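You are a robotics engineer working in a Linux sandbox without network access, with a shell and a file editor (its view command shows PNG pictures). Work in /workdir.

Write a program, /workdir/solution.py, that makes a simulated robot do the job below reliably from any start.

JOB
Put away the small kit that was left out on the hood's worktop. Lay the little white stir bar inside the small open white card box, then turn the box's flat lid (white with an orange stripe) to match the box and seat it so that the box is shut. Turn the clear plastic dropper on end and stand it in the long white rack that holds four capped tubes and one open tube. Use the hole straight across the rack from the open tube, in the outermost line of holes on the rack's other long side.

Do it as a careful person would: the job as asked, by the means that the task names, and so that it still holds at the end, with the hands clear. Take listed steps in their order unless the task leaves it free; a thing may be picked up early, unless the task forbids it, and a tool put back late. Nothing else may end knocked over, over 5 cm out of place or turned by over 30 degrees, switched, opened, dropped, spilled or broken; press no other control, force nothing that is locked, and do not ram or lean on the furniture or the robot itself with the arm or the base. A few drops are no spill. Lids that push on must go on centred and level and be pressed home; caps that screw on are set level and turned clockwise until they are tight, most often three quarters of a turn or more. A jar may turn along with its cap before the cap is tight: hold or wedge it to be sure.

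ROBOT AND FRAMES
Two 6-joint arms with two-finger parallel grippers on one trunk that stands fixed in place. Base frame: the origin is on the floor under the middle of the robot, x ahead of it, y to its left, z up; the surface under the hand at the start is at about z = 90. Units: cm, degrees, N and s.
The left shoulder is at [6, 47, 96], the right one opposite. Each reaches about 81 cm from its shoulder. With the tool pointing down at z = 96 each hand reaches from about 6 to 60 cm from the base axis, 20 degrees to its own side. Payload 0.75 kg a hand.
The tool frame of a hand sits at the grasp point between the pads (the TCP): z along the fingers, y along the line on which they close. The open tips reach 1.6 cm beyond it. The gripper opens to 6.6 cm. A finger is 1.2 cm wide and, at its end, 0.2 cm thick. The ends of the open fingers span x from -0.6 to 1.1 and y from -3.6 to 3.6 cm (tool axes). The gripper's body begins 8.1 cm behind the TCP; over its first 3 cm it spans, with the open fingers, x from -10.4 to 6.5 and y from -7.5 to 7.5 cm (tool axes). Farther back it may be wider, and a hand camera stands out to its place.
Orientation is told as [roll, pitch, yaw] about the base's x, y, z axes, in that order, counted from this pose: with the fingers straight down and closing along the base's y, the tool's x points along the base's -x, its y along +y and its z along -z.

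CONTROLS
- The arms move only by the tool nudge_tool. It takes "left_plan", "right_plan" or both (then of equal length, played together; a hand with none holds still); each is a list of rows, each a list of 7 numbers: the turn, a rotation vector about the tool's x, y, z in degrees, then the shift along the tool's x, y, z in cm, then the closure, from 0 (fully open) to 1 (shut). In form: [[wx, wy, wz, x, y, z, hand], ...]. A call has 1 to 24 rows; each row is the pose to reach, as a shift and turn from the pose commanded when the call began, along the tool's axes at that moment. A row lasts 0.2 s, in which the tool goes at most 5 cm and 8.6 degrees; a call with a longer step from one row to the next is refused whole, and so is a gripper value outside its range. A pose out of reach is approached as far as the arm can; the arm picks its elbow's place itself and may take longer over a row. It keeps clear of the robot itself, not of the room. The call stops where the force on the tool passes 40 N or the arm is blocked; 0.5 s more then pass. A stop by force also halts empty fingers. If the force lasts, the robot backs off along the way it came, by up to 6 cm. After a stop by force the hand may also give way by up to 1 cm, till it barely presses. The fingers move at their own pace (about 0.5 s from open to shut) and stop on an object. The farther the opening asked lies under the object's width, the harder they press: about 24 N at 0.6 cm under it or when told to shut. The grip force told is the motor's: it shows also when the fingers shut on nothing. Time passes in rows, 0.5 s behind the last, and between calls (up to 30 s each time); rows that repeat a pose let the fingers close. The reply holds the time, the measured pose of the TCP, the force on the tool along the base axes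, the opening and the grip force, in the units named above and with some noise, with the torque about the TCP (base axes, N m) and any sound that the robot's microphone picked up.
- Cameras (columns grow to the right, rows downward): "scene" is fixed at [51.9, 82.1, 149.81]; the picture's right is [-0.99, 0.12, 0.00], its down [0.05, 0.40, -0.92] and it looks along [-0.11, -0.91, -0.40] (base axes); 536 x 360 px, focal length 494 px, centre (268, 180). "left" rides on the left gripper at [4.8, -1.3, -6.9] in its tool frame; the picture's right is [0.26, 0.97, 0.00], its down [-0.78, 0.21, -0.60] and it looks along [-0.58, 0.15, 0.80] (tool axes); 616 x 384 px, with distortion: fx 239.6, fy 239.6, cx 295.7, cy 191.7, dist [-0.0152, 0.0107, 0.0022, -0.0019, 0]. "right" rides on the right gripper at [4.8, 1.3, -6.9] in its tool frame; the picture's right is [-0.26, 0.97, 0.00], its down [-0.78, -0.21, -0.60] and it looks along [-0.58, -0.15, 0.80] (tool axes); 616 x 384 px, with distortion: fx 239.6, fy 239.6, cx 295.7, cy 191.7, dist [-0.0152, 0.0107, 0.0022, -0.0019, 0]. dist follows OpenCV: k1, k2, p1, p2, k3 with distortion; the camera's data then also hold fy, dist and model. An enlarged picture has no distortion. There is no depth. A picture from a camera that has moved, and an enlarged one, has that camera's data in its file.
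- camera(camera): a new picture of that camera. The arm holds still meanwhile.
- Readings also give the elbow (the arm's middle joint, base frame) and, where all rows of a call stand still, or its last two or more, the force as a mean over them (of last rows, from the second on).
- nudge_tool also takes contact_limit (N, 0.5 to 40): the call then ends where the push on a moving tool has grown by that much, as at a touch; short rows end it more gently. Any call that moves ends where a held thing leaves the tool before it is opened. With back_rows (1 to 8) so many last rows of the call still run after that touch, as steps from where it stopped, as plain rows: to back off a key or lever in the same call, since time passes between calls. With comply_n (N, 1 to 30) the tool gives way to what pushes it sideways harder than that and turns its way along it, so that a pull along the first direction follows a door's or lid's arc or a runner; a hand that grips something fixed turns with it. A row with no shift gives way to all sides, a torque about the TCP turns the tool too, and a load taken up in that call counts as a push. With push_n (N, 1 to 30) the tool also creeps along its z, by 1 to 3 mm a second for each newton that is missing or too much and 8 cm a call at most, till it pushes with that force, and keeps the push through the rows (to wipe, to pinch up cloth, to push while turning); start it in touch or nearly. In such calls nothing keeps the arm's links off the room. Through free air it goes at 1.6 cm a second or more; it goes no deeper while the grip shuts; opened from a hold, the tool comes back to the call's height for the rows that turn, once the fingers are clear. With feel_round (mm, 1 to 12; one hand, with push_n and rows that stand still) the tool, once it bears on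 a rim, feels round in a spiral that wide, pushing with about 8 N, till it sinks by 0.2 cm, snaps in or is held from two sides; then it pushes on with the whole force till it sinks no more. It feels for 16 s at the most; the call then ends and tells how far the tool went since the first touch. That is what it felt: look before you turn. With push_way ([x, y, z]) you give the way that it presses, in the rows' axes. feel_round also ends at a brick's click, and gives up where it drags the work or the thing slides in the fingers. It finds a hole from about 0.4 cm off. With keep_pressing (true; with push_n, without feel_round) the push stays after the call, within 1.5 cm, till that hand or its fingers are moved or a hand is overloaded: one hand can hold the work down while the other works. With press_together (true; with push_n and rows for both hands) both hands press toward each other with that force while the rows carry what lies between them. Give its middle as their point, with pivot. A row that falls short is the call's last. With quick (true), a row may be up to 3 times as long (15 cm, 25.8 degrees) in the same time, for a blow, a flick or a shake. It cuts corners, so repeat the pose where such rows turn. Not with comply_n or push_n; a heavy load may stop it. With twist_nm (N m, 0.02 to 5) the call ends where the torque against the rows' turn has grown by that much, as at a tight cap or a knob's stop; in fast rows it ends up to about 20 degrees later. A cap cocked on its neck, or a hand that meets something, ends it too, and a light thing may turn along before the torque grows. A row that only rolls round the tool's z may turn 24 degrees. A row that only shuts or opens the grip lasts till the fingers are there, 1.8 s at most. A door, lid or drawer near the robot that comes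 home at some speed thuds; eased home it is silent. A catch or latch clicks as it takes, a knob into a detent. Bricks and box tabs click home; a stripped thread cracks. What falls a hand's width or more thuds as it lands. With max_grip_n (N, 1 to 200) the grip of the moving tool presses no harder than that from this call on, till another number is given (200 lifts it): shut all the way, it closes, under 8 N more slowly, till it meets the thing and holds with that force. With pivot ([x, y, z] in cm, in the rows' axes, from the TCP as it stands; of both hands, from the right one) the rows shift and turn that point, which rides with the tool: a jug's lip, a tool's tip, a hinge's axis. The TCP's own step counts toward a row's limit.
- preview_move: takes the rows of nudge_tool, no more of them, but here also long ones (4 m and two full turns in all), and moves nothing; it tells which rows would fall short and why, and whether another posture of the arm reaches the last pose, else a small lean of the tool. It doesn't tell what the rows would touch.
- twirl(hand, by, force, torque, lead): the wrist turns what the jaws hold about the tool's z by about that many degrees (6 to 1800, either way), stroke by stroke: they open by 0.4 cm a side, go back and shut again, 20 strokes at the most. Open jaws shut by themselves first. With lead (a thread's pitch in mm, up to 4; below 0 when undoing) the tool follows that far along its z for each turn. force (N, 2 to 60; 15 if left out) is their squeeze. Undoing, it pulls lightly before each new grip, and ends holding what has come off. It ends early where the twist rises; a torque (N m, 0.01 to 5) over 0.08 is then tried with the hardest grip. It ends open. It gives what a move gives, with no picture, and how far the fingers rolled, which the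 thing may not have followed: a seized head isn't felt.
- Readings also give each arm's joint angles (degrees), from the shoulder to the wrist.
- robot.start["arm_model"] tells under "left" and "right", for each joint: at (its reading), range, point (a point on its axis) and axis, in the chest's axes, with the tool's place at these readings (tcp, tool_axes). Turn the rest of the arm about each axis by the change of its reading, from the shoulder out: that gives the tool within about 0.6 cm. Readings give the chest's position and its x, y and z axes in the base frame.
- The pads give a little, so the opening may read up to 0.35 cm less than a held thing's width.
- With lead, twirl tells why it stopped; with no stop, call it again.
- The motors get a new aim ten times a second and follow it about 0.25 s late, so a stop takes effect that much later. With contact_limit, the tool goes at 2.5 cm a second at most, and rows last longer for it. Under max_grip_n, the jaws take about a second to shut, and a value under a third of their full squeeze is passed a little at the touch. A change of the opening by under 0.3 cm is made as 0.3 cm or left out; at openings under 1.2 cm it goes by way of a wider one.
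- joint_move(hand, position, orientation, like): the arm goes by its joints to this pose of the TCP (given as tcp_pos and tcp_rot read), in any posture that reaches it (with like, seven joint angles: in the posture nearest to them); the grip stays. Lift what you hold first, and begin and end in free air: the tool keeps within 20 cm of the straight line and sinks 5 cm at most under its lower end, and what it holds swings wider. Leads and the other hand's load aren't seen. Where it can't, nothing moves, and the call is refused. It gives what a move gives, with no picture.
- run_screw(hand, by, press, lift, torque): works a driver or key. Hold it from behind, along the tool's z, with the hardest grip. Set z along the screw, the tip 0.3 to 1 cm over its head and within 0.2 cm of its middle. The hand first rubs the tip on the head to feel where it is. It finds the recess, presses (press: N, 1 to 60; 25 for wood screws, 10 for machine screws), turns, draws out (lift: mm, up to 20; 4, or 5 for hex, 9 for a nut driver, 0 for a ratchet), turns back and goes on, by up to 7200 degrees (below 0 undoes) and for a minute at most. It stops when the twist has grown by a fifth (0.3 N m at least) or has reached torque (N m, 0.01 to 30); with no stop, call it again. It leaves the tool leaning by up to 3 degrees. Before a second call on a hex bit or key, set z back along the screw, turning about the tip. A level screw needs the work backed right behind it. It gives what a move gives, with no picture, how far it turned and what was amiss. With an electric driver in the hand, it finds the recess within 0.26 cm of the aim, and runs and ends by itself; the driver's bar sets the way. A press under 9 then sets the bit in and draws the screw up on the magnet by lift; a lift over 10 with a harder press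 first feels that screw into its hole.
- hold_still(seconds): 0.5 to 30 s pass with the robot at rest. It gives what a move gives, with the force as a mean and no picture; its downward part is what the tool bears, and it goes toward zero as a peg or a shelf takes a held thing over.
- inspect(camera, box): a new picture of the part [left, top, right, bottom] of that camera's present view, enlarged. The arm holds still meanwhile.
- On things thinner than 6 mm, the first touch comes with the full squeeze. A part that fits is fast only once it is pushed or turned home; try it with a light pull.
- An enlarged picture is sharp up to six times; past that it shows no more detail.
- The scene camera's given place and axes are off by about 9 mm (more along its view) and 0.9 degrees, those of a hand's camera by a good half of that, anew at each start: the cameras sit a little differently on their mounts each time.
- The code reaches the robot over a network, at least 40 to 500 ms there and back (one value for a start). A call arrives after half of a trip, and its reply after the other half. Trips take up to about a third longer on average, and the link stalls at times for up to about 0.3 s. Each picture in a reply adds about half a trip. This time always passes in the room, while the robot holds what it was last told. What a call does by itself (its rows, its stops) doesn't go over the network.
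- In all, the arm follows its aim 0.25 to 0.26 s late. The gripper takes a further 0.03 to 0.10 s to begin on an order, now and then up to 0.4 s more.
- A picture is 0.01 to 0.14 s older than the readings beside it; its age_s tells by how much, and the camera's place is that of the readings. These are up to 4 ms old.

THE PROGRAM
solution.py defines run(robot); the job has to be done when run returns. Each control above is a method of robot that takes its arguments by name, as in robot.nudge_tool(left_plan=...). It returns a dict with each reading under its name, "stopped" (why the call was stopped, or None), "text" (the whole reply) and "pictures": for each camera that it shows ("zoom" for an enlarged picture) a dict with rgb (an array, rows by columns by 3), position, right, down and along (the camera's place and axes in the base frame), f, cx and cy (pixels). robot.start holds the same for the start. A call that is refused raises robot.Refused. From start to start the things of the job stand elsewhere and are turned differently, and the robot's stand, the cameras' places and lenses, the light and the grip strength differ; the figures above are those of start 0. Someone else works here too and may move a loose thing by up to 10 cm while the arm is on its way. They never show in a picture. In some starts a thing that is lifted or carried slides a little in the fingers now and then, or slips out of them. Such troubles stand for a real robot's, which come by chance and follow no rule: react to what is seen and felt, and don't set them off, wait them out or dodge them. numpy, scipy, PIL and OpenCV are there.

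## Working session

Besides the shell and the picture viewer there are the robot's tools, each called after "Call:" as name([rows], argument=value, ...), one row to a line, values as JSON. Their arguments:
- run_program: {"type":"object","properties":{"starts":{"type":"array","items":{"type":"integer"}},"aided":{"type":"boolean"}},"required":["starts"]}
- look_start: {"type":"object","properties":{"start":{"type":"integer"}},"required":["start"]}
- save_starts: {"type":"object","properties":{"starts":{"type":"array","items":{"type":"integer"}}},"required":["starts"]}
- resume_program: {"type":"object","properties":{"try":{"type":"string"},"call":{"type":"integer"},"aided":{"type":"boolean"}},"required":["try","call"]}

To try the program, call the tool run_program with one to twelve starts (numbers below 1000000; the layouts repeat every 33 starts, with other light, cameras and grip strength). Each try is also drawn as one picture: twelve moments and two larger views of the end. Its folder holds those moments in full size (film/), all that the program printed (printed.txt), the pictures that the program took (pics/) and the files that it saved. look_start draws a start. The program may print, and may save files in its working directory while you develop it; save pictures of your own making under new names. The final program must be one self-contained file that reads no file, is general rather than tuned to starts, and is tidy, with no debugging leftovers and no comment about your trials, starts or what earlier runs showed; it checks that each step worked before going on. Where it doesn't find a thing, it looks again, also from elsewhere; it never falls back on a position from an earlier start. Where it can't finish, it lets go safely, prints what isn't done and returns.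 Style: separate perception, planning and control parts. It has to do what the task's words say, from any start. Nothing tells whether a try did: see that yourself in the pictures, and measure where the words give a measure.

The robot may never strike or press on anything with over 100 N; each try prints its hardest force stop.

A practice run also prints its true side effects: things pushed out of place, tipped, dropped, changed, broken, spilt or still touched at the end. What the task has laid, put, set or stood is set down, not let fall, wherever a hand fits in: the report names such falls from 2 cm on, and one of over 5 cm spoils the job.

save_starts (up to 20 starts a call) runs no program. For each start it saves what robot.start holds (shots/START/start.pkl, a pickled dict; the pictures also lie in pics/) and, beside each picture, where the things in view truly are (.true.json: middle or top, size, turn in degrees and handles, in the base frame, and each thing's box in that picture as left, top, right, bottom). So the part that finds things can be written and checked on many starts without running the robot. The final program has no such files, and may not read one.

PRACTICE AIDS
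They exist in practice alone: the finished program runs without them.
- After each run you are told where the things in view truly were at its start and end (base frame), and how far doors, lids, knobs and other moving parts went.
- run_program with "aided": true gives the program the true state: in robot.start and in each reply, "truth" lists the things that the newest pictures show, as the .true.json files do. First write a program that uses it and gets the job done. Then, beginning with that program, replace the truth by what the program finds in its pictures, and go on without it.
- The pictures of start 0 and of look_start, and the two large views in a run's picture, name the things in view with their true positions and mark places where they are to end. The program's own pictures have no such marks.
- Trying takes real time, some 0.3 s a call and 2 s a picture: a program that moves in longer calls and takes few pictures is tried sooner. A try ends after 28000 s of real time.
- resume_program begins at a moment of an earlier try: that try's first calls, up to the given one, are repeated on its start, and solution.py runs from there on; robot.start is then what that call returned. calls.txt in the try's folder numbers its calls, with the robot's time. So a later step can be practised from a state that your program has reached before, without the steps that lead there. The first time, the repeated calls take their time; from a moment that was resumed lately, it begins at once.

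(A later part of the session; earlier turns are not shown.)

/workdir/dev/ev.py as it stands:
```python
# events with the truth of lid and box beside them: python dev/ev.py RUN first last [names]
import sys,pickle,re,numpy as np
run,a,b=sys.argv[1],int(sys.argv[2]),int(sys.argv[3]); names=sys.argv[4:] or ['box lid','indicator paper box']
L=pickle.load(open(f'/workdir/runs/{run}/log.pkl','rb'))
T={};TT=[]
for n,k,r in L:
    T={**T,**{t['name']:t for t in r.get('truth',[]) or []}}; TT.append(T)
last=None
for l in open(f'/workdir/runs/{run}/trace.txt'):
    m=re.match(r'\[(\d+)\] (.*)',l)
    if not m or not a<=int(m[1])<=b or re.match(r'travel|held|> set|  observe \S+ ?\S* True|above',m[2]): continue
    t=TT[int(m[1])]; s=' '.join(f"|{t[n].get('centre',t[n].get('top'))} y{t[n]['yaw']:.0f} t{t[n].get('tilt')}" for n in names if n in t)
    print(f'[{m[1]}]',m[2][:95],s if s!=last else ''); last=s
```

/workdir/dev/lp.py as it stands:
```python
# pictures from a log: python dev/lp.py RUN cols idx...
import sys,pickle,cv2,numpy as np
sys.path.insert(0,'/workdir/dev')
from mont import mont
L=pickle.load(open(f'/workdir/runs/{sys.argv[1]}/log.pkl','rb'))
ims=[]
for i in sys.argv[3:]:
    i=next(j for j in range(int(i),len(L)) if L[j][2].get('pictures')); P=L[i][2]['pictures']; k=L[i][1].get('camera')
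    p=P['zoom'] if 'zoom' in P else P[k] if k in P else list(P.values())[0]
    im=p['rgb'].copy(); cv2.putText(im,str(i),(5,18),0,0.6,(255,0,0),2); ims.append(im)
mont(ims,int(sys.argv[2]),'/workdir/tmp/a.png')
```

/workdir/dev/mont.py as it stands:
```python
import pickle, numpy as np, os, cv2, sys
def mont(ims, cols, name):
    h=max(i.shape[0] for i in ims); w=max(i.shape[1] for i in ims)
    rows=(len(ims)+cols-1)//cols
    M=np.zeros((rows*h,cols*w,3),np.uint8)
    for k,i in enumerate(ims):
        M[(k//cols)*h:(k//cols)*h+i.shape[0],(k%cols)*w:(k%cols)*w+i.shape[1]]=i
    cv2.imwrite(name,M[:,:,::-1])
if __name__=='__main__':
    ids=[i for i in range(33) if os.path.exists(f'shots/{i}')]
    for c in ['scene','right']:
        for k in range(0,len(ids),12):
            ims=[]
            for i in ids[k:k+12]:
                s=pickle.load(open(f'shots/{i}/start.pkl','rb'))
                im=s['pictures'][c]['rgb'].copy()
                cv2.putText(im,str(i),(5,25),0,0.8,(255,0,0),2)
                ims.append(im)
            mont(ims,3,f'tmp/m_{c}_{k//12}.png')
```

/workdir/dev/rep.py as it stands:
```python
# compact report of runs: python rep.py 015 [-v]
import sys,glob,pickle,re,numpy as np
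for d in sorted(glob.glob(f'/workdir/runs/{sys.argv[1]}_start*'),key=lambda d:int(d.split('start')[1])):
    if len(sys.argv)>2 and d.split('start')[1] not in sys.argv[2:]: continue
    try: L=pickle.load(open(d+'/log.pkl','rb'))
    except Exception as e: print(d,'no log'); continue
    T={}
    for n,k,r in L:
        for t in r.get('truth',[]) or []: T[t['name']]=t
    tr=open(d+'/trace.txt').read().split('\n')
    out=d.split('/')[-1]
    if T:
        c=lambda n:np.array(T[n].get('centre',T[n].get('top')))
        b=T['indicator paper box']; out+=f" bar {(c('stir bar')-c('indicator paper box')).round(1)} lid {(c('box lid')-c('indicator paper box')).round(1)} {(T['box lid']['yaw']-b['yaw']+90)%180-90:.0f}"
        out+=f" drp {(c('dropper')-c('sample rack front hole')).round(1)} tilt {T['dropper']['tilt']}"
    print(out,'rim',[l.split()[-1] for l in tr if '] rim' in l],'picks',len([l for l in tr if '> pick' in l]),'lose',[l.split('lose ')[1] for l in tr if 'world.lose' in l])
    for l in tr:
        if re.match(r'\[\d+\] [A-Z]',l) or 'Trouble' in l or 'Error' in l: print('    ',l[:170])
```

Call:
run_program(starts=[0,3,19,21,22,24,26,27,29,30,31,32], aided=true)

```text
start 0: the program ran to its end; ended at 385 s after 218 calls; force stops 0; side effects: none; picture: runs/027_start0/film.png
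truly, at the start (base frame, cm): stir bar middle [40.9, -21.4, 90.5], turned -82.0 degrees; indicator paper box middle [48.1, -19.7, 91.3], turned -141.0 degrees; dropper middle [55.0, -13.0, 90.7], turned -90.0 degrees; sample rack front hole top [65.2, -16.5, 90.5], turned -92.0 degrees; heat knob middle [37.9, -31.5, 96.6], turned to 0.0 degrees (shut 0.0, open 270.0); large flask middle [49.8, -36.0, 110.1], turned -104.0 degrees; stir knob middle [37.9, -41.0, 96.6], turned to 90.0 degrees (shut 0.0, open 270.0); thermometer middle [49.8, -36.4, 116.6], turned -135.0 degrees; hotplate stirrer middle [46.3, -36.2, 115.0], turned -90.0 degrees; small beaker middle [65.0, 41.0, 93.6], turned -125.0 degrees; box lid middle [43.0, -5.0, 90.1], turned -90.0 degrees; teaspoon middle [63.5, 60.5, 90.7], turned -84.0 degrees; battery balance tare key middle [70.1, 49.1, 93.6], slid to -0.0 (shut 0.0, open 0.2); mixer switch middle [70.1, 27.6, 92.9], turned to -11.0 degrees (shut -11.0, open 11.0); rubber stopper middle [66.0, 17.0, 103.7], turned -60.0 degrees; tube cap middle [70.7, -24.3, 99.9], turned -115.0 degrees
truly, at the end (base frame, cm): indicator paper box middle [48.1, -19.6, 91.3], turned -141.0 degrees; dropper middle [65.9, -15.8, 98.3], turned -151.0 degrees; sample rack front hole top [65.5, -16.3, 90.5], turned -92.0 degrees; stir knob middle [37.9, -41.0, 96.6], turned to 90.0 degrees (shut 0.0, open 270.0); heat knob middle [37.9, -31.5, 96.6], turned to 0.0 degrees (shut 0.0, open 270.0); large flask middle [49.8, -36.0, 110.1], turned -104.0 degrees; thermometer middle [49.8, -36.4, 116.6], turned -135.0 degrees; hotplate stirrer middle [46.3, -36.2, 115.0], turned -90.0 degrees; box lid middle [48.1, -19.6, 92.9], turned 39.0 degrees
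truly, parts that move: heat knob turns from 0 (shut) to 270 (open) degrees: 0 at the start, 0 to 0 on the way, 0 at the end; stir knob turns from 0 (shut) to 270 (open) degrees: 90 at the start, 90 to 90 on the way, 90 at the end; battery balance tare key slides from 0 (shut) to 2 (open) mm: -0 at the start, -0 to -0 on the way, -0 at the end; mixer switch turns from -11 (shut) to 11 (open) degrees: -11 at the start, -11 to -11 on the way, -11 at the end
 cpu 35s calls 219

start 3: the program ran to its end; ended at 300 s after 193 calls; force stops 0; side effects: none; picture: runs/027_start3/film.png
truly, at the start (base frame, cm): stir bar middle [41.7, -25.5, 90.5], turned -17.0 degrees; indicator paper box middle [42.8, -10.6, 91.3], turned -180.0 degrees; dropper middle [39.3, -15.5, 90.7], turned 2.0 degrees; sample rack front hole top [60.2, -16.5, 90.5], turned -92.0 degrees; thermometer middle [44.8, -36.4, 116.6], turned -135.0 degrees; large flask middle [44.8, -36.0, 110.1], turned -104.0 degrees; heat knob middle [32.9, -31.5, 96.6], turned to 0.0 degrees (shut 0.0, open 270.0); stir knob middle [32.9, -41.0, 96.6], turned to 90.0 degrees (shut 0.0, open 270.0); hotplate stirrer middle [41.3, -36.2, 115.0], turned -90.0 degrees; hotplate power switch middle [39.9, -44.3, 92.9], turned to 11.0 degrees (shut -11.0, open 11.0); box lid middle [38.0, -5.0, 90.1], turned -90.0 degrees; small beaker middle [60.0, 41.0, 93.6], turned -125.0 degrees; tube cap middle [65.7, -24.3, 99.9], turned -115.0 degrees; tube cap middle [65.8, -22.4, 99.9], turned -70.0 degrees; tube cap middle [65.8, -20.5, 99.9], turned -105.0 degrees; teaspoon middle [58.5, 60.5, 90.7], turned -84.0 degrees
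truly, at the end (base frame, cm): indicator paper box middle [42.8, -10.5, 91.3], turned -180.0 degrees; dropper middle [61.0, -15.9, 98.3], turned -146.0 degrees; sample rack front hole top [60.6, -16.5, 90.5], turned -92.0 degrees; stir knob middle [32.9, -41.0, 96.6], turned to 90.0 degrees (shut 0.0, open 270.0); heat knob middle [32.9, -31.5, 96.6], turned to 0.0 degrees (shut 0.0, open 270.0); large flask middle [44.8, -36.0, 110.1], turned -104.0 degrees; thermometer middle [44.8, -36.4, 116.6], turned -135.0 degrees; hotplate power switch middle [39.9, -44.3, 92.9], turned to 11.0 degrees (shut -11.0, open 11.0); hotplate stirrer middle [41.3, -36.2, 115.0], turned -90.0 degrees; funnel adaptor middle [41.2, -74.3, 107.9], turned -131.0 degrees; filter flask middle [41.9, -73.6, 99.6], turned -131.0 degrees; retort stand middle [42.9, -71.5, 121.0], turned -90.0 degrees
truly, parts that move: heat knob turns from 0 (shut) to 270 (open) degrees: 0 at the start, 0 to 0 on the way, 0 at the end; stir knob turns from 0 (shut) to 270 (open) degrees: 90 at the start, 90 to 90 on the way, 90 at the end; hotplate power switch turns from -11 (shut) to 11 (open) degrees: 11 at the start, 11 to 11 on the way, 11 at the end
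 cpu 33s calls 194

start 19: the program ran to its end; ended at 327 s after 189 calls; force stops 0; side effects: none; picture: runs/027_start19/film.png
truly, at the start (base frame, cm): stir bar middle [45.1, -23.0, 90.5], turned -12.0 degrees; indicator paper box middle [37.4, -14.8, 91.4], turned 118.0 degrees; dropper middle [53.7, -10.8, 90.7], turned 76.0 degrees; sample rack front hole top [65.2, -16.5, 90.5], turned -92.0 degrees; heat knob middle [37.9, -31.5, 96.6], turned to 0.0 degrees (shut 0.0, open 270.0); thermometer middle [49.8, -36.4, 116.6], turned -135.0 degrees; large flask middle [49.8, -36.0, 110.1], turned -104.0 degrees; stir knob middle [37.9, -41.0, 96.6], turned to 90.0 degrees (shut 0.0, open 270.0); hotplate stirrer middle [46.3, -36.2, 115.0], turned -90.0 degrees; box lid middle [43.0, -5.0, 90.1], turned -90.0 degrees; small beaker middle [65.0, 41.0, 93.6], turned -125.0 degrees; tube cap middle [70.7, -24.3, 99.9], turned -115.0 degrees; tube cap middle [70.8, -22.4, 99.9], turned -70.0 degrees; teaspoon middle [63.5, 60.5, 90.7], turned -84.0 degrees; tube cap middle [70.8, -20.5, 99.9], turned -105.0 degrees; tube cap middle [70.9, -18.6, 99.9], turned -120.0 degrees
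truly, at the end (base frame, cm): indicator paper box middle [37.4, -14.7, 91.4], turned 118.0 degrees; dropper middle [65.9, -15.8, 98.3], turned -154.0 degrees; sample rack front hole top [65.5, -16.4, 90.5], turned -92.0 degrees; stir knob middle [37.9, -41.0, 96.6], turned to 90.0 degrees (shut 0.0, open 270.0); heat knob middle [37.9, -31.5, 96.6], turned to 0.0 degrees (shut 0.0, open 270.0); large flask middle [49.8, -36.0, 110.1], turned -104.0 degrees; hotplate power switch middle [44.9, -44.3, 92.9], turned to 11.0 degrees (shut -11.0, open 11.0); thermometer middle [49.8, -36.4, 116.6], turned -135.0 degrees; hotplate stirrer middle [46.3, -36.2, 115.0], turned -90.0 degrees; box lid middle [37.6, -15.1, 92.9], turned -61.0 degrees
truly, parts that move: heat knob turns from 0 (shut) to 270 (open) degrees: 0 at the start, 0 to 0 on the way, 0 at the end; stir knob turns from 0 (shut) to 270 (open) degrees: 90 at the start, 90 to 90 on the way, 90 at the end; hotplate power switch turns from -11 (shut) to 11 (open) degrees: 11 at the start, 11 to 11 on the way, 11 at the end
 cpu 30s calls 190

start 21: the program ran to its end; ended at 599 s after 291 calls; force stops 0; side effects: none; picture: runs/027_start21/film.png
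truly, at the start (base frame, cm): stir bar middle [41.4, -15.2, 90.5], turned -55.0 degrees; indicator paper box middle [56.0, -13.7, 91.3], turned -7.0 degrees; dropper middle [62.1, -12.4, 90.7], turned 90.0 degrees; sample rack front hole top [70.2, -11.5, 90.5], turned -92.0 degrees; heat knob middle [42.9, -26.5, 96.6], turned to 0.0 degrees (shut 0.0, open 270.0); stir knob middle [42.9, -36.0, 96.6], turned to 90.0 degrees (shut 0.0, open 270.0); large flask middle [54.8, -31.0, 110.1], turned -104.0 degrees; hotplate stirrer middle [51.3, -31.2, 115.0], turned -90.0 degrees; box lid middle [48.0, 0.0, 90.1], turned -90.0 degrees; small beaker middle [70.0, 46.0, 93.6], turned -125.0 degrees; teaspoon middle [68.5, 65.5, 90.7], turned -84.0 degrees; battery balance tare key middle [75.1, 54.1, 93.6], slid to -0.0 (shut 0.0, open 0.2); rubber stopper middle [71.0, 22.0, 103.7], turned -60.0 degrees; mixer switch middle [75.1, 32.6, 92.9], turned to -11.0 degrees (shut -11.0, open 11.0); small flask middle [71.0, 22.0, 96.8], turned -60.0 degrees
truly, at the end (base frame, cm): stir bar middle [55.7, -14.5, 90.5], turned -17.0 degrees; indicator paper box middle [56.5, -7.7, 91.3], turned -7.0 degrees; dropper middle [71.0, -10.7, 98.3], turned -151.0 degrees; sample rack front hole top [70.5, -11.3, 90.5], turned -92.0 degrees; stir knob middle [42.9, -36.0, 96.6], turned to 90.0 degrees (shut 0.0, open 270.0); heat knob middle [42.9, -26.5, 96.6], turned to 0.0 degrees (shut 0.0, open 270.0); large flask middle [54.8, -31.0, 110.1], turned -104.0 degrees; hotplate stirrer middle [51.3, -31.2, 115.0], turned -90.0 degrees
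truly, parts that move: heat knob turns from 0 (shut) to 270 (open) degrees: 0 at the start, 0 to 0 on the way, 0 at the end; stir knob turns from 0 (shut) to 270 (open) degrees: 90 at the start, 90 to 90 on the way, 90 at the end; battery balance tare key slides from 0 (shut) to 2 (open) mm: -0 at the start, -0 to -0 on the way, -0 at the end; mixer switch turns from -11 (shut) to 11 (open) degrees: -11 at the start, -11 to -11 on the way, -11 at the end
[109] Trying again: a move was cut short (stopped in row 13 (right hand): the held thing left the tool; the commanded pose is now the measured one).
[147] Trying again: a move was cut short (stopped in row 9 (right hand): the held thing left the tool; the commanded pose is now the measured one).
[150] Trying again: the lid has left the fingers. cpu 48s calls 292

start 22: the program ran to its end; ended at 557 s after 267 calls; force stops 0; side effects: none; picture: runs/027_start22/film.png
truly, at the start (base frame, cm): stir bar middle [40.6, 1.8, 90.5], turned -60.0 degrees; indicator paper box middle [40.4, -5.8, 91.3], turned 93.0 degrees; dropper middle [47.9, 5.2, 90.7], turned 63.0 degrees; sample rack front hole top [60.2, -1.5, 90.5], turned -92.0 degrees; heat knob middle [32.9, -16.5, 96.6], turned to 0.0 degrees (shut 0.0, open 270.0); rubber stopper middle [61.0, 32.0, 103.7], turned -60.0 degrees; stir knob middle [32.9, -26.0, 96.6], turned to 90.0 degrees (shut 0.0, open 270.0); large flask middle [44.8, -21.0, 110.1], turned -104.0 degrees; thermometer middle [44.8, -21.4, 116.6], turned -135.0 degrees; hotplate stirrer middle [41.3, -21.2, 115.0], turned -90.0 degrees; small flask middle [61.0, 32.0, 96.8], turned -60.0 degrees; box lid middle [38.0, 10.0, 90.1], turned -90.0 degrees;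 mixer switch middle [65.1, 42.6, 92.9], turned to -11.0 degrees (shut -11.0, open 11.0); mixer cup middle [72.0, 45.0, 100.0], slid to -0.0 (shut 0.0, open 0.4); tube cap middle [65.9, -3.6, 99.9], turned -120.0 degrees; sample rack middle [63.1, -0.7, 92.6], turned -92.0 degrees
truly, at the end (base frame, cm): indicator paper box middle [37.1, -7.7, 91.3], turned 111.0 degrees; dropper middle [61.0, -0.8, 98.3], turned -148.0 degrees; sample rack front hole top [60.5, -1.4, 90.5], turned -92.0 degrees; stir knob middle [32.9, -26.0, 96.6], turned to 90.0 degrees (shut 0.0, open 270.0); heat knob middle [32.9, -16.5, 96.6], turned to 0.0 degrees (shut 0.0, open 270.0); funnel clamp middle [38.7, -62.1, 111.0], turned -131.0 degrees; funnel adaptor middle [41.2, -59.3, 107.9], turned -131.0 degrees; stand clamp jaw middle [42.7, -57.4, 110.9], turned to 0.3 degrees (shut 0.0, open 55.0); thermometer middle [44.8, -21.4, 116.6], turned -135.0 degrees; large flask middle [44.8, -21.0, 110.1], turned -104.0 degrees; hotplate stirrer middle [41.3, -21.2, 115.0], turned -90.0 degrees; filter flask middle [41.9, -58.6, 99.6], turned -131.0 degrees; retort stand middle [42.9, -56.5, 121.0], turned -90.0 degrees; box lid middle [37.1, -7.7, 92.9], turned 110.0 degrees
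truly, parts that move: heat knob turns from 0 (shut) to 270 (open) degrees: 0 at the start, 0 to 0 on the way, 0 at the end; stir knob turns from 0 (shut) to 270 (open) degrees: 90 at the start, 90 to 90 on the way, 90 at the end; mixer switch turns from -11 (shut) to 11 (open) degrees: -11 at the start, -11 to -11 on the way, -11 at the end; mixer cup slides from 0 (shut) to 4 (open) mm: -0 at the start, -0 to -0 on the way, -0 at the end; stand clamp jaw turns from 0 (shut) to 55 (open) degrees: 0.3 at the start, 0.3 to 0.3 on the way, 0.3 at the end
 cpu 100s calls 268

start 24: the program ran to its end; ended at 541 s after 275 calls; force stops 0; side effects: none; picture: runs/027_start24/film.png
truly, at the start (base frame, cm): stir bar middle [49.3, -20.4, 90.5], turned 111.0 degrees; indicator paper box middle [48.2, -8.0, 91.3], turned -79.0 degrees; dropper middle [54.2, -17.2, 90.7], turned 78.0 degrees; sample rack front hole top [65.2, -16.5, 90.5], turned -92.0 degrees; heat knob middle [37.9, -31.5, 96.6], turned to 0.0 degrees (shut 0.0, open 270.0); large flask middle [49.8, -36.0, 110.1], turned -104.0 degrees; thermometer middle [49.8, -36.4, 116.6], turned -135.0 degrees; stir knob middle [37.9, -41.0, 96.6], turned to 90.0 degrees (shut 0.0, open 270.0); box lid middle [43.0, -5.0, 90.1], turned -90.0 degrees; hotplate stirrer middle [46.3, -36.2, 115.0], turned -90.0 degrees; small beaker middle [65.0, 41.0, 93.6], turned -125.0 degrees; teaspoon middle [63.5, 60.5, 90.7], turned -84.0 degrees; battery balance tare key middle [70.1, 49.1, 93.6], slid to -0.0 (shut 0.0, open 0.2); rubber stopper middle [66.0, 17.0, 103.7], turned -60.0 degrees; medium beaker middle [68.0, 73.0, 94.8], turned -62.0 degrees; mixer cup middle [77.0, 30.0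, 100.0], slid to -0.0 (shut 0.0, open 0.4)
truly, at the end (base frame, cm): indicator paper box middle [50.0, -8.6, 91.3], turned -100.0 degrees; dropper middle [65.9, -15.7, 98.3], turned -146.0 degrees; sample rack front hole top [65.5, -16.3, 90.5], turned -92.0 degrees; heat knob middle [37.9, -31.5, 96.6], turned to 0.0 degrees (shut 0.0, open 270.0); large flask middle [49.8, -36.0, 110.1], turned -104.0 degrees; thermometer middle [49.8, -36.4, 116.6], turned -135.0 degrees; hotplate stirrer middle [46.3, -36.2, 115.0], turned -90.0 degrees
truly, parts that move: heat knob turns from 0 (shut) to 270 (open) degrees: 0 at the start, 0 to 0 on the way, 0 at the end; stir knob turns from 0 (shut) to 270 (open) degrees: 90 at the start, 90 to 90 on the way, 90 at the end; battery balance tare key slides from 0 (shut) to 2 (open) mm: -0 at the start, -0 to -0 on the way, -0 at the end; mixer cup slides from 0 (shut) to 4 (open) mm: -0 at the start, -0 to -0 on the way, -0 at the end
[154] Trying again: the lid has not taken hold. cpu 58s calls 276

start 26: the program ran to its end; ended at 382 s after 206 calls; force stops 0; side effects: none; picture: runs/027_start26/film.png
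truly, at the start (base frame, cm): stir bar middle [40.7, -15.9, 90.5], turned -27.0 degrees; indicator paper box middle [49.3, -23.7, 91.3], turned -165.0 degrees; dropper middle [51.8, -4.5, 90.7], turned 105.0 degrees; sample rack front hole top [65.2, -16.5, 90.5], turned -92.0 degrees; heat knob middle [37.9, -31.5, 96.6], turned to 0.0 degrees (shut 0.0, open 270.0); large flask middle [49.8, -36.0, 110.1], turned -104.0 degrees; stir knob middle [37.9, -41.0, 96.6], turned to 90.0 degrees (shut 0.0, open 270.0); thermometer middle [49.8, -36.4, 116.6], turned -135.0 degrees; box lid middle [43.0, -5.0, 90.1], turned -90.0 degrees; hotplate stirrer middle [46.3, -36.2, 115.0], turned -90.0 degrees; small beaker middle [65.0, 41.0, 93.6], turned -125.0 degrees; teaspoon middle [63.5, 60.5, 90.7], turned -84.0 degrees; battery balance tare key middle [70.1, 49.1, 93.6], slid to -0.0 (shut 0.0, open 0.2); mixer switch middle [70.1, 27.6, 92.9], turned to -11.0 degrees (shut -11.0, open 11.0); rubber stopper middle [66.0, 17.0, 103.7], turned -60.0 degrees; medium beaker middle [68.0, 73.0, 94.8], turned -62.0 degrees
truly, at the end (base frame, cm): indicator paper box middle [49.3, -20.0, 91.3], turned -165.0 degrees; dropper middle [66.0, -15.7, 98.2], turned -146.0 degrees; sample rack front hole top [65.5, -16.4, 90.5], turned -92.0 degrees; stir knob middle [37.9, -41.0, 96.6], turned to 90.0 degrees (shut 0.0, open 270.0); heat knob middle [37.9, -31.5, 96.6], turned to 0.0 degrees (shut 0.0, open 270.0); large flask middle [49.8, -36.0, 110.1], turned -104.0 degrees; thermometer middle [49.8, -36.4, 116.6], turned -135.0 degrees; hotplate stirrer middle [46.3, -36.2, 115.0], turned -90.0 degrees; box lid middle [49.3, -20.0, 92.9], turned -165.0 degrees
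truly, parts that move: heat knob turns from 0 (shut) to 270 (open) degrees: 0 at the start, 0 to 0 on the way, 0 at the end; stir knob turns from 0 (shut) to 270 (open) degrees: 90 at the start, 90 to 90 on the way, 90 at the end; battery balance tare key slides from 0 (shut) to 2 (open) mm: -0 at the start, -0 to -0 on the way, -0 at the end; mixer switch turns from -11 (shut) to 11 (open) degrees: -11 at the start, -11 to -11 on the way, -11 at the end
 cpu 117s calls 207

start 27: the program ran to its end; ended at 591 s after 378 calls; force stops 0; side effects: none; picture: runs/027_start27/film.png
truly, at the start (base frame, cm): stir bar middle [43.8, -12.0, 90.5], turned 153.0 degrees; indicator paper box middle [40.7, -3.6, 91.3], turned -143.0 degrees; dropper middle [53.2, -7.9, 90.7], turned 76.0 degrees; sample rack front hole top [65.2, -6.5, 90.5], turned -92.0 degrees; heat knob middle [37.9, -21.5, 96.6], turned to 0.0 degrees (shut 0.0, open 270.0); stir knob middle [37.9, -31.0, 96.6], turned to 90.0 degrees (shut 0.0, open 270.0); large flask middle [49.8, -26.0, 110.1], turned -104.0 degrees; hotplate stirrer middle [46.3, -26.2, 115.0], turned -90.0 degrees; box lid middle [43.0, 5.0, 90.1], turned -90.0 degrees; hotplate power switch middle [44.9, -34.2, 92.9], turned to 11.0 degrees (shut -11.0, open 11.0); tube cap middle [70.7, -14.3, 99.9], turned -115.0 degrees; tube cap middle [70.8, -12.4, 99.9], turned -70.0 degrees; tube cap middle [70.8, -10.5, 99.9], turned -105.0 degrees; tube cap middle [70.9, -8.6, 99.9], turned -120.0 degrees; sample tube middle [70.7, -14.3, 95.3], turned -115.0 degrees; rubber stopper middle [66.0, 27.0, 103.7], turned -60.0 degrees
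truly, at the end (base frame, cm): indicator paper box middle [40.7, -3.5, 91.3], turned -144.0 degrees; dropper middle [67.9, -5.8, 98.3], turned -138.0 degrees; sample rack front hole top [65.6, -6.4, 90.5], turned -92.0 degrees; stir knob middle [37.9, -31.0, 96.6], turned to 90.0 degrees (shut 0.0, open 270.0); heat knob middle [37.9, -21.5, 96.6], turned to 0.0 degrees (shut 0.0, open 270.0); hotplate power switch middle [44.9, -34.2, 92.9], turned to 11.0 degrees (shut -11.0, open 11.0); large flask middle [49.8, -26.0, 110.1], turned -104.0 degrees; hotplate stirrer middle [46.3, -26.2, 115.0], turned -90.0 degrees; funnel clamp middle [43.7, -67.1, 111.0], turned -131.0 degrees; funnel adaptor middle [46.2, -64.3, 107.9], turned -131.0 degrees; filter flask middle [46.9, -63.6, 99.6], turned -131.0 degrees; retort stand middle [47.9, -61.5, 121.0], turned -90.0 degrees
truly, parts that move: heat knob turns from 0 (shut) to 270 (open) degrees: 0 at the start, 0 to 0 on the way, 0 at the end; stir knob turns from 0 (shut) to 270 (open) degrees: 90 at the start, 90 to 90 on the way, 90 at the end; hotplate power switch turns from -11 (shut) to 11 (open) degrees: 11 at the start, 11 to 11 on the way, 11 at the end
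[104] Trying again: a move was cut short (stopped in row 17 (right hand): the held thing left the tool; the commanded pose is now the measured one).
[107] Trying again: the lid has left the fingers.
[153] Trying again: the lid has not taken hold.
[180] Trying again: the lid has not taken hold.
[209] Trying again: the lid has not taken hold. cpu 52s calls 379

start 29: the program ran to its end; ended at 527 s after 269 calls; force stops 0; side effects: none; picture: runs/027_start29/film.png
truly, at the start (base frame, cm): stir bar middle [38.5, -6.1, 90.5], turned -174.0 degrees; indicator paper box middle [48.7, -5.4, 91.3], turned 56.0 degrees; dropper middle [55.7, -3.2, 90.7], turned 87.0 degrees; sample rack front hole top [65.2, -6.5, 90.5], turned -92.0 degrees; heat knob middle [37.9, -21.5, 96.6], turned to 0.0 degrees (shut 0.0, open 270.0); box lid middle [43.0, 5.0, 90.1], turned -90.0 degrees; large flask middle [49.8, -26.0, 110.1], turned -104.0 degrees; thermometer middle [49.8, -26.4, 116.6], turned -135.0 degrees; hotplate stirrer middle [46.3, -26.2, 115.0], turned -90.0 degrees; rubber stopper middle [66.0, 27.0, 103.7], turned -60.0 degrees
truly, at the end (base frame, cm): stir bar middle [44.0, -9.4, 90.9], turned 58.0 degrees; indicator paper box middle [44.1, -9.4, 91.3], turned 56.0 degrees; dropper middle [66.0, -6.0, 98.3], turned 180.0 degrees; sample rack front hole top [65.5, -6.4, 90.5], turned -92.0 degrees; stir knob middle [37.9, -31.0, 96.6], turned to 90.0 degrees (shut 0.0, open 270.0); heat knob middle [37.9, -21.5, 96.6], turned to 0.0 degrees (shut 0.0, open 270.0); hotplate power switch middle [44.9, -34.2, 92.9], turned to 11.0 degrees (shut -11.0, open 11.0); large flask middle [49.8, -26.0, 110.1], turned -104.0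 degrees; thermometer middle [49.8, -26.4, 116.6], turned -135.0 degrees; hotplate stirrer middle [46.3, -26.2, 115.0], turned -90.0 degrees; filter flask middle [46.9, -63.6, 99.6], turned -131.0 degrees; retort stand middle [47.9, -61.5, 121.0], turned -90.0 degrees
truly, parts that move: heat knob turns from 0 (shut) to 270 (open) degrees: 0 at the start, 0 to 0 on the way, 0 at the end; stir knob turns from 0 (shut) to 270 (open) degrees: 90 at the start, 90 to 90 on the way, 90 at the end; hotplate power switch turns from -11 (shut) to 11 (open) degrees: 11 at the start, 11 to 11 on the way, 11 at the end
[101] Drag [-2.   -3.46  0.  ] cpu 81s calls 270

start 30: the program ran to its end; ended at 581 s after 288 calls; force stops 0; side effects: none; picture: runs/027_start30/film.png
truly, at the start (base frame, cm): stir bar middle [40.3, -16.9, 90.5], turned -25.0 degrees; indicator paper box middle [39.2, -9.5, 91.3], turned -7.0 degrees; dropper middle [49.9, -12.5, 90.7], turned 99.0 degrees; sample rack front hole top [65.2, -11.5, 90.5], turned -92.0 degrees; large flask middle [49.8, -31.0, 110.1], turned -104.0 degrees; thermometer middle [49.8, -31.4, 116.6], turned -135.0 degrees; stir knob middle [37.9, -36.0, 96.6], turned to 90.0 degrees (shut 0.0, open 270.0); heat knob middle [37.9, -26.5, 96.6], turned to 0.0 degrees (shut 0.0, open 270.0); hotplate stirrer middle [46.3, -31.2, 115.0], turned -90.0 degrees; small beaker middle [65.0, 46.0, 93.6], turned -125.0 degrees; teaspoon middle [63.5, 65.5, 90.7], turned -84.0 degrees; battery balance tare key middle [70.1, 54.0, 93.6], slid to -0.0 (shut 0.0, open 0.2); tube cap middle [70.7, -19.3, 99.9], turned -115.0 degrees; rubber stopper middle [66.0, 22.0, 103.7], turned -60.0 degrees; tube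 cap middle [70.8, -17.4, 99.9], turned -70.0 degrees; mixer switch middle [70.1, 32.6, 92.9], turned to -11.0 degrees (shut -11.0, open 11.0)
truly, at the end (base frame, cm): indicator paper box middle [44.6, -9.8, 91.3], turned -4.0 degrees; dropper middle [65.8, -10.7, 98.3], turned -144.0 degrees; sample rack front hole top [65.4, -11.2, 90.5], turned -92.0 degrees; stir knob middle [37.9, -36.0, 96.6], turned to 90.0 degrees (shut 0.0, open 270.0); heat knob middle [37.9, -26.5, 96.6], turned to 0.0 degrees (shut 0.0, open 270.0); hotplate power switch middle [44.9, -39.3, 92.9], turned to 11.0 degrees (shut -11.0, open 11.0); large flask middle [49.8, -31.0, 110.1], turned -104.0 degrees; thermometer middle [49.8, -31.4, 116.6], turned -135.0 degrees; hotplate stirrer middle [46.3, -31.2, 115.0], turned -90.0 degrees
truly, parts that move: stir knob turns from 0 (shut) to 270 (open) degrees: 90 at the start, 90 to 90 on the way, 90 at the end; heat knob turns from 0 (shut) to 270 (open) degrees: 0 at the start, 0 to 0 on the way, 0 at the end; battery balance tare key slides from 0 (shut) to 2 (open) mm: -0 at the start, -0 to -0 on the way, -0 at the end; mixer switch turns from -11 (shut) to 11 (open) degrees: -11 at the start, -11 to -11 on the way, -11 at the end; hotplate power switch turns from -11 (shut) to 11 (open) degrees: 11 at the start, 11 to 11 on the way, 11 at the end
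[83] Trying again: the stir bar is not in the box. cpu 46s calls 289

start 31: the program ran to its end; ended at 488 s after 262 calls; force stops 0; side effects: none; picture: runs/027_start31/film.png
truly, at the start (base frame, cm): stir bar middle [34.1, -9.0, 90.5], turned 164.0 degrees; indicator paper box middle [32.6, 6.1, 91.4], turned 76.0 degrees; dropper middle [47.9, 0.2, 90.7], turned -124.0 degrees; sample rack front hole top [60.2, -1.5, 90.5], turned -92.0 degrees; heat knob middle [32.9, -16.5, 96.6], turned to 0.0 degrees (shut 0.0, open 270.0); large flask middle [44.8, -21.0, 110.1], turned -104.0 degrees; thermometer middle [44.8, -21.4, 116.6], turned -135.0 degrees; stir knob middle [32.9, -26.0, 96.6], turned to 90.0 degrees (shut 0.0, open 270.0); box lid middle [38.0, 10.0, 90.1], turned -90.0 degrees; hotplate stirrer middle [41.3, -21.2, 115.0], turned -90.0 degrees; tube cap middle [65.7, -9.3, 99.9], turned -115.0 degrees; tube cap middle [65.8, -7.4, 99.9], turned -70.0 degrees; tube cap middle [65.8, -5.5, 99.9], turned -105.0 degrees; tube cap middle [65.9, -3.6, 99.9], turned -120.0 degrees; sample tube middle [65.7, -9.3, 95.3], turned -115.0 degrees; sample tube middle [65.8, -7.4, 95.3], turned -70.0 degrees
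truly, at the end (base frame, cm): stir bar middle [32.8, 2.3, 90.9], turned -105.0 degrees; indicator paper box middle [32.7, 2.4, 91.4], turned 76.0 degrees; dropper middle [60.9, -0.8, 98.3], turned -147.0 degrees; sample rack front hole top [60.5, -1.3, 90.5], turned -92.0 degrees; stir knob middle [32.9, -26.0, 96.6], turned to 90.0 degrees (shut 0.0, open 270.0); heat knob middle [32.9, -16.5, 96.6], turned to 0.0 degrees (shut 0.0, open 270.0); hotplate power switch middle [39.9, -29.3, 92.9], turned to 11.0 degrees (shut -11.0, open 11.0); funnel adaptor middle [41.2, -59.3, 107.9], turned -131.0 degrees; large flask middle [44.8, -21.0, 110.1], turned -104.0 degrees; thermometer middle [44.8, -21.4, 116.6], turned -135.0 degrees; hotplate stirrer middle [41.3, -21.2, 115.0], turned -90.0 degrees; filter flask middle [41.9, -58.6, 99.6], turned -131.0 degrees; retort stand middle [42.9, -56.5, 121.0], turned -90.0 degrees
truly, parts that move: heat knob turns from 0 (shut) to 270 (open) degrees: 0 at the start, 0 to 0 on the way, 0 at the end; stir knob turns from 0 (shut) to 270 (open) degrees: 90 at the start, 90 to 90 on the way, 90 at the end; hotplate power switch turns from -11 (shut) to 11 (open) degrees: 11 at the start, 11 to 11 on the way, 11 at the end
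 cpu 53s calls 263

start 32: the program ran to its end; ended at 359 s after 178 calls; force stops 0; side effects: none; picture: runs/027_start32/film.png
truly, at the start (base frame, cm): stir bar middle [37.8, 29.7, 90.5], turned 109.0 degrees; indicator paper box middle [40.6, 39.8, 91.3], turned -175.0 degrees; dropper middle [48.9, 35.7, 90.7], turned -95.0 degrees; sample rack front hole top [60.2, 38.5, 90.5], turned -92.0 degrees; heat knob middle [32.9, 23.5, 96.6], turned to 0.0 degrees (shut 0.0, open 270.0); thermometer middle [44.8, 18.6, 116.6], turned -135.0 degrees; large flask middle [44.8, 19.0, 110.1], turned -104.0 degrees; pump plug middle [19.1, -60.5, 98.5], turned -117.0 degrees; pliers handle middle [36.3, -46.7, 90.6], turned to 0.0 degrees (shut 0.0, open 24.0); spout cap middle [51.5, -51.4, 103.2], turned -172.0 degrees; pliers middle [37.4, -44.0, 90.7], turned 178.0 degrees; hotplate stirrer middle [41.3, 18.8, 115.0], turned -90.0 degrees; stir knob middle [32.9, 14.0, 96.6], turned to 90.0 degrees (shut 0.0, open 270.0); funnel clamp middle [38.7, -22.1, 111.0], turned -131.0 degrees; white wipe middle [39.2, -53.6, 90.1], its own corners [[33.6, -50.9, 90.1], [33.9, -50.9, 90.2], [44.8, -51.2, 90.2], [44.5, -51.2, 90.1]], 55% lying open; spare hose middle [33.1, -36.2, 89.1]
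truly, at the end (base frame, cm): indicator paper box middle [40.5, 39.9, 91.3], turned -175.0 degrees; dropper middle [60.6, 29.8, 98.2], turned -163.0 degrees; sample rack front hole top [60.3, 38.6, 90.5], turned -91.0 degrees; cold water valve middle [18.0, -60.1, 113.5], turned to 180.0 degrees (shut 0.0, open 180.0); pump plug middle [19.1, -60.5, 98.5], turned -117.0 degrees; pliers handle middle [36.3, -46.7, 90.6], turned to 0.0 degrees (shut 0.0, open 24.0); pliers middle [37.4, -44.0, 90.7], turned 178.0 degrees; spare hose middle [33.1, -36.2, 89.1]; box lid middle [40.5, 39.9, 92.9], turned -175.0 degrees; heat knob middle [32.9, 23.5, 96.6], turned to 0.0 degrees (shut 0.0, open 270.0); white wipe middle [39.2, -53.6, 90.1], its own corners [[33.6, -50.9, 90.1], [33.9, -50.9, 90.2], [44.8, -51.2, 90.2], [44.5, -51.2, 90.1]], 55% lying open; extension lead plug middle [20.7, -78.0, 101.5], turned -90.0 degrees; spare lead plug middle [20.7, -78.0, 97.5], turned -90.0 degrees; funnel clamp middle [38.7, -22.1, 111.0], turned -131.0 degrees; spout cap middle [51.5, -51.4, 103.2], turned -172.0 degrees; funnel adaptor middle [41.2, -19.3, 107.9], turned -131.0 degrees
truly, parts that move: heat knob turns from 0 (shut) to 270 (open) degrees: 0 at the start, 0 to 0 on the way, 0 at the end; pliers handle turns from 0 (shut) to 24 (open) degrees: 0 at the start, 0 to 0 on the way, 0 at the end; stir knob turns from 0 (shut) to 270 (open) degrees: 90 at the start, 90 to 90 on the way, 90 at the end; cold water valve turns from 0 (shut) to 180 (open) degrees: 180 at the start, 180 to 180 on the way, 180 at the end
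 cpu 31s calls 179
```

```bash
cd /workdir; python dev/rep.py 027 | cut -c1-200; echo; python dev/ev.py 027_start21 40 150 'stir bar' 'indicator paper box' | cut -c1-190
```

```text
027_start0 bar [-0.1 -0.1 -0.4] lid [0.  0.  1.6] 0 drp [0.4 0.5 7.8] tilt 85 rim ['-0.20623052'] picks 4 lose []
027_start3 bar [-0.1  0.  -0.4] lid [0.  0.  1.6] 0 drp [0.4 0.6 7.8] tilt 85 rim ['0.1236214'] picks 3 lose []
027_start19 bar [-0.2  0.  -0.5] lid [ 0.2 -0.4  1.5] 1 drp [0.4 0.6 7.8] tilt 85 rim ['0.5621609'] picks 3 lose []
027_start21 bar [-0.8 -6.8 -0.8] lid [-0.4 -0.2  1.5] 1 drp [0.5 0.6 7.8] tilt 84 rim ['0.460637'] picks 6 lose ['box', 'lid', 'lid']
     [109] Trying again: a move was cut short (stopped in row 13 (right hand): the held thing left the tool; the commanded pose is now the measured one).
     [147] Trying again: a move was cut short (stopped in row 9 (right hand): the held thing left the tool; the commanded pose is now the measured one).
     [150] Trying again: the lid has left the fingers.
027_start22 bar [ 0.   0.4 -0.4] lid [0.  0.  1.6] -1 drp [0.5 0.6 7.8] tilt 84 rim ['-0.37047514'] picks 5 lose ['box']
027_start24 bar [ 0.  -0.1 -0.4] lid [0.  0.  1.6] 0 drp [0.4 0.6 7.8] tilt 85 rim ['0.8825707', '0.050330203'] picks 5 lose []
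     [154] Trying again: the lid has not taken hold.
027_start26 bar [ 0.1  0.2 -0.4] lid [0.  0.  1.6] 0 drp [0.5 0.7 7.7] tilt 86 rim ['-0.1140338'] picks 4 lose []
027_start27 bar [-0.1 -0.1 -0.4] lid [0.  0.  1.6] 1 drp [2.3 0.6 7.8] tilt 84 rim ['None', '0.899814', 'None', '0.8832121', 'None', 'None', '0.9002854', '-0.323788'] picks 6 lose ['lid']
     [104] Trying again: a move was cut short (stopped in row 17 (right hand): the held thing left the tool; the commanded pose is now the measured one).
     [107] Trying again: the lid has left the fingers.
     [153] Trying again: the lid has not taken hold.
     [180] Trying again: the lid has not taken hold.
     [209] Trying again: the lid has not taken hold.
027_start29 bar [-0.1  0.  -0.4] lid [0.  0.  1.6] 0 drp [0.5 0.4 7.8] tilt 84 rim ['-0.0335864'] picks 4 lose ['box', 'lid']
     [101] Drag [-2.   -3.46  0.  ]
027_start30 bar [ 0.2  0.  -0.4] lid [0.  0.  1.6] 1 drp [0.4 0.5 7.8] tilt 85 rim ['None', 'None', '0.026659628'] picks 5 lose ['stir bar', 'box']
     [83] Trying again: the stir bar is not in the box.
027_start31 bar [ 0.1 -0.1 -0.5] lid [0.  0.  1.5] -1 drp [0.4 0.5 7.8] tilt 85 rim ['-0.07210248'] picks 5 lose []
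027_start32 bar [ 0.   0.1 -0.4] lid [0.  0.  1.6] 0 drp [ 0.3 -8.8  7.7] tilt 87 rim ['-0.17664185'] picks 3 lose []

[49] touch 0.08 [-0.01 -0.03 -0.08 -0.12  0.3  -0.05] |[41.4, -15.2, 90.5] y-55 t0 |[56.1, -7.9, 91.3] y-5 t0
[50] width 0.92 |[41.5, -15.1, 90.5] y-56 t2 |[56.1, -7.9, 91.3] y-5 t0
[54]   observe box False missing [] |[53.7, -17.3, 95.8] y-10 t10 |[56.1, -7.9, 91.3] y-5 t0
[54] > study box 
[58]   observe box False missing [] |[49.3, -15.6, 93.7] y120 t12 |[56.1, -7.9, 91.3] y-5 t0
[62]   observe box False missing [] |[55.8, -13.9, 94.6] y-9 t10 |[56.1, -7.9, 91.3] y-5 t0
[71] touch 0.0 [-0.    0.    0.06 -0.09  0.02  0.15] |[55.8, -13.7, 91.8] y-9 t11 |[56.1, -7.9, 91.3] y-5 t0
[71] > let_go InBox ndarray 
[74] > study box |[55.7, -14.5, 90.5] y-17 t112 |[56.1, -7.9, 91.3] y-5 t0
[77]   world.lose box 
[77]   observe box False missing ['box'] 
[77] > study box 
[81]   world.put box [55.82 -7.33 90.  ] 175.0 
[86] > pick lid OnBox 
[103] touch 0.14 [-0.12  0.02 -0.14 -0.13  0.14  0.08] 
[104] width 4.12 
[109] Trying again: a move was cut short (stopped in row 13 (right hand): the held thing left the too 
[109]   world.lose lid 
[117] fallen 0.73 [ 49.4  -15.26  89.98] 1.61 
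[117]   world.put lid [ 49.4  -15.26  90.  ] 157.39 
[117] > pick lid OnBox 
[134] touch 0.11 [-0.1   0.1  -0.11  0.1   0.41 -0.08] 
[135] width 4.12 
[141]   observe box False missing [] 
[141] > study box 
[147] Trying again: a move was cut short (stopped in row 9 (right hand): the held thing left the tool 
[150] Trying again: the lid has left the fingers. 
[150]   world.lose lid 
```

```bash
cd /workdir; python dev/lp.py 027_start21 3 53 57 76 80 82 140; grep -n -B1 -A3 '^\[8[0-6]\]' runs/027_start21/trace.txt | cut -c1-150 | head -20
```

```text
52-[79] travel 2
53:[81]   world.put box [55.82 -7.33 90.  ] 175.0
54:[81] travel 2
55:[85]   observe box True missing []
56:[86] > pick lid OnBox
57:[86] travel 3
58-[90]   observe lid True missing []
59-[91] travel 2
60-[94]   observe lid True missing []
```

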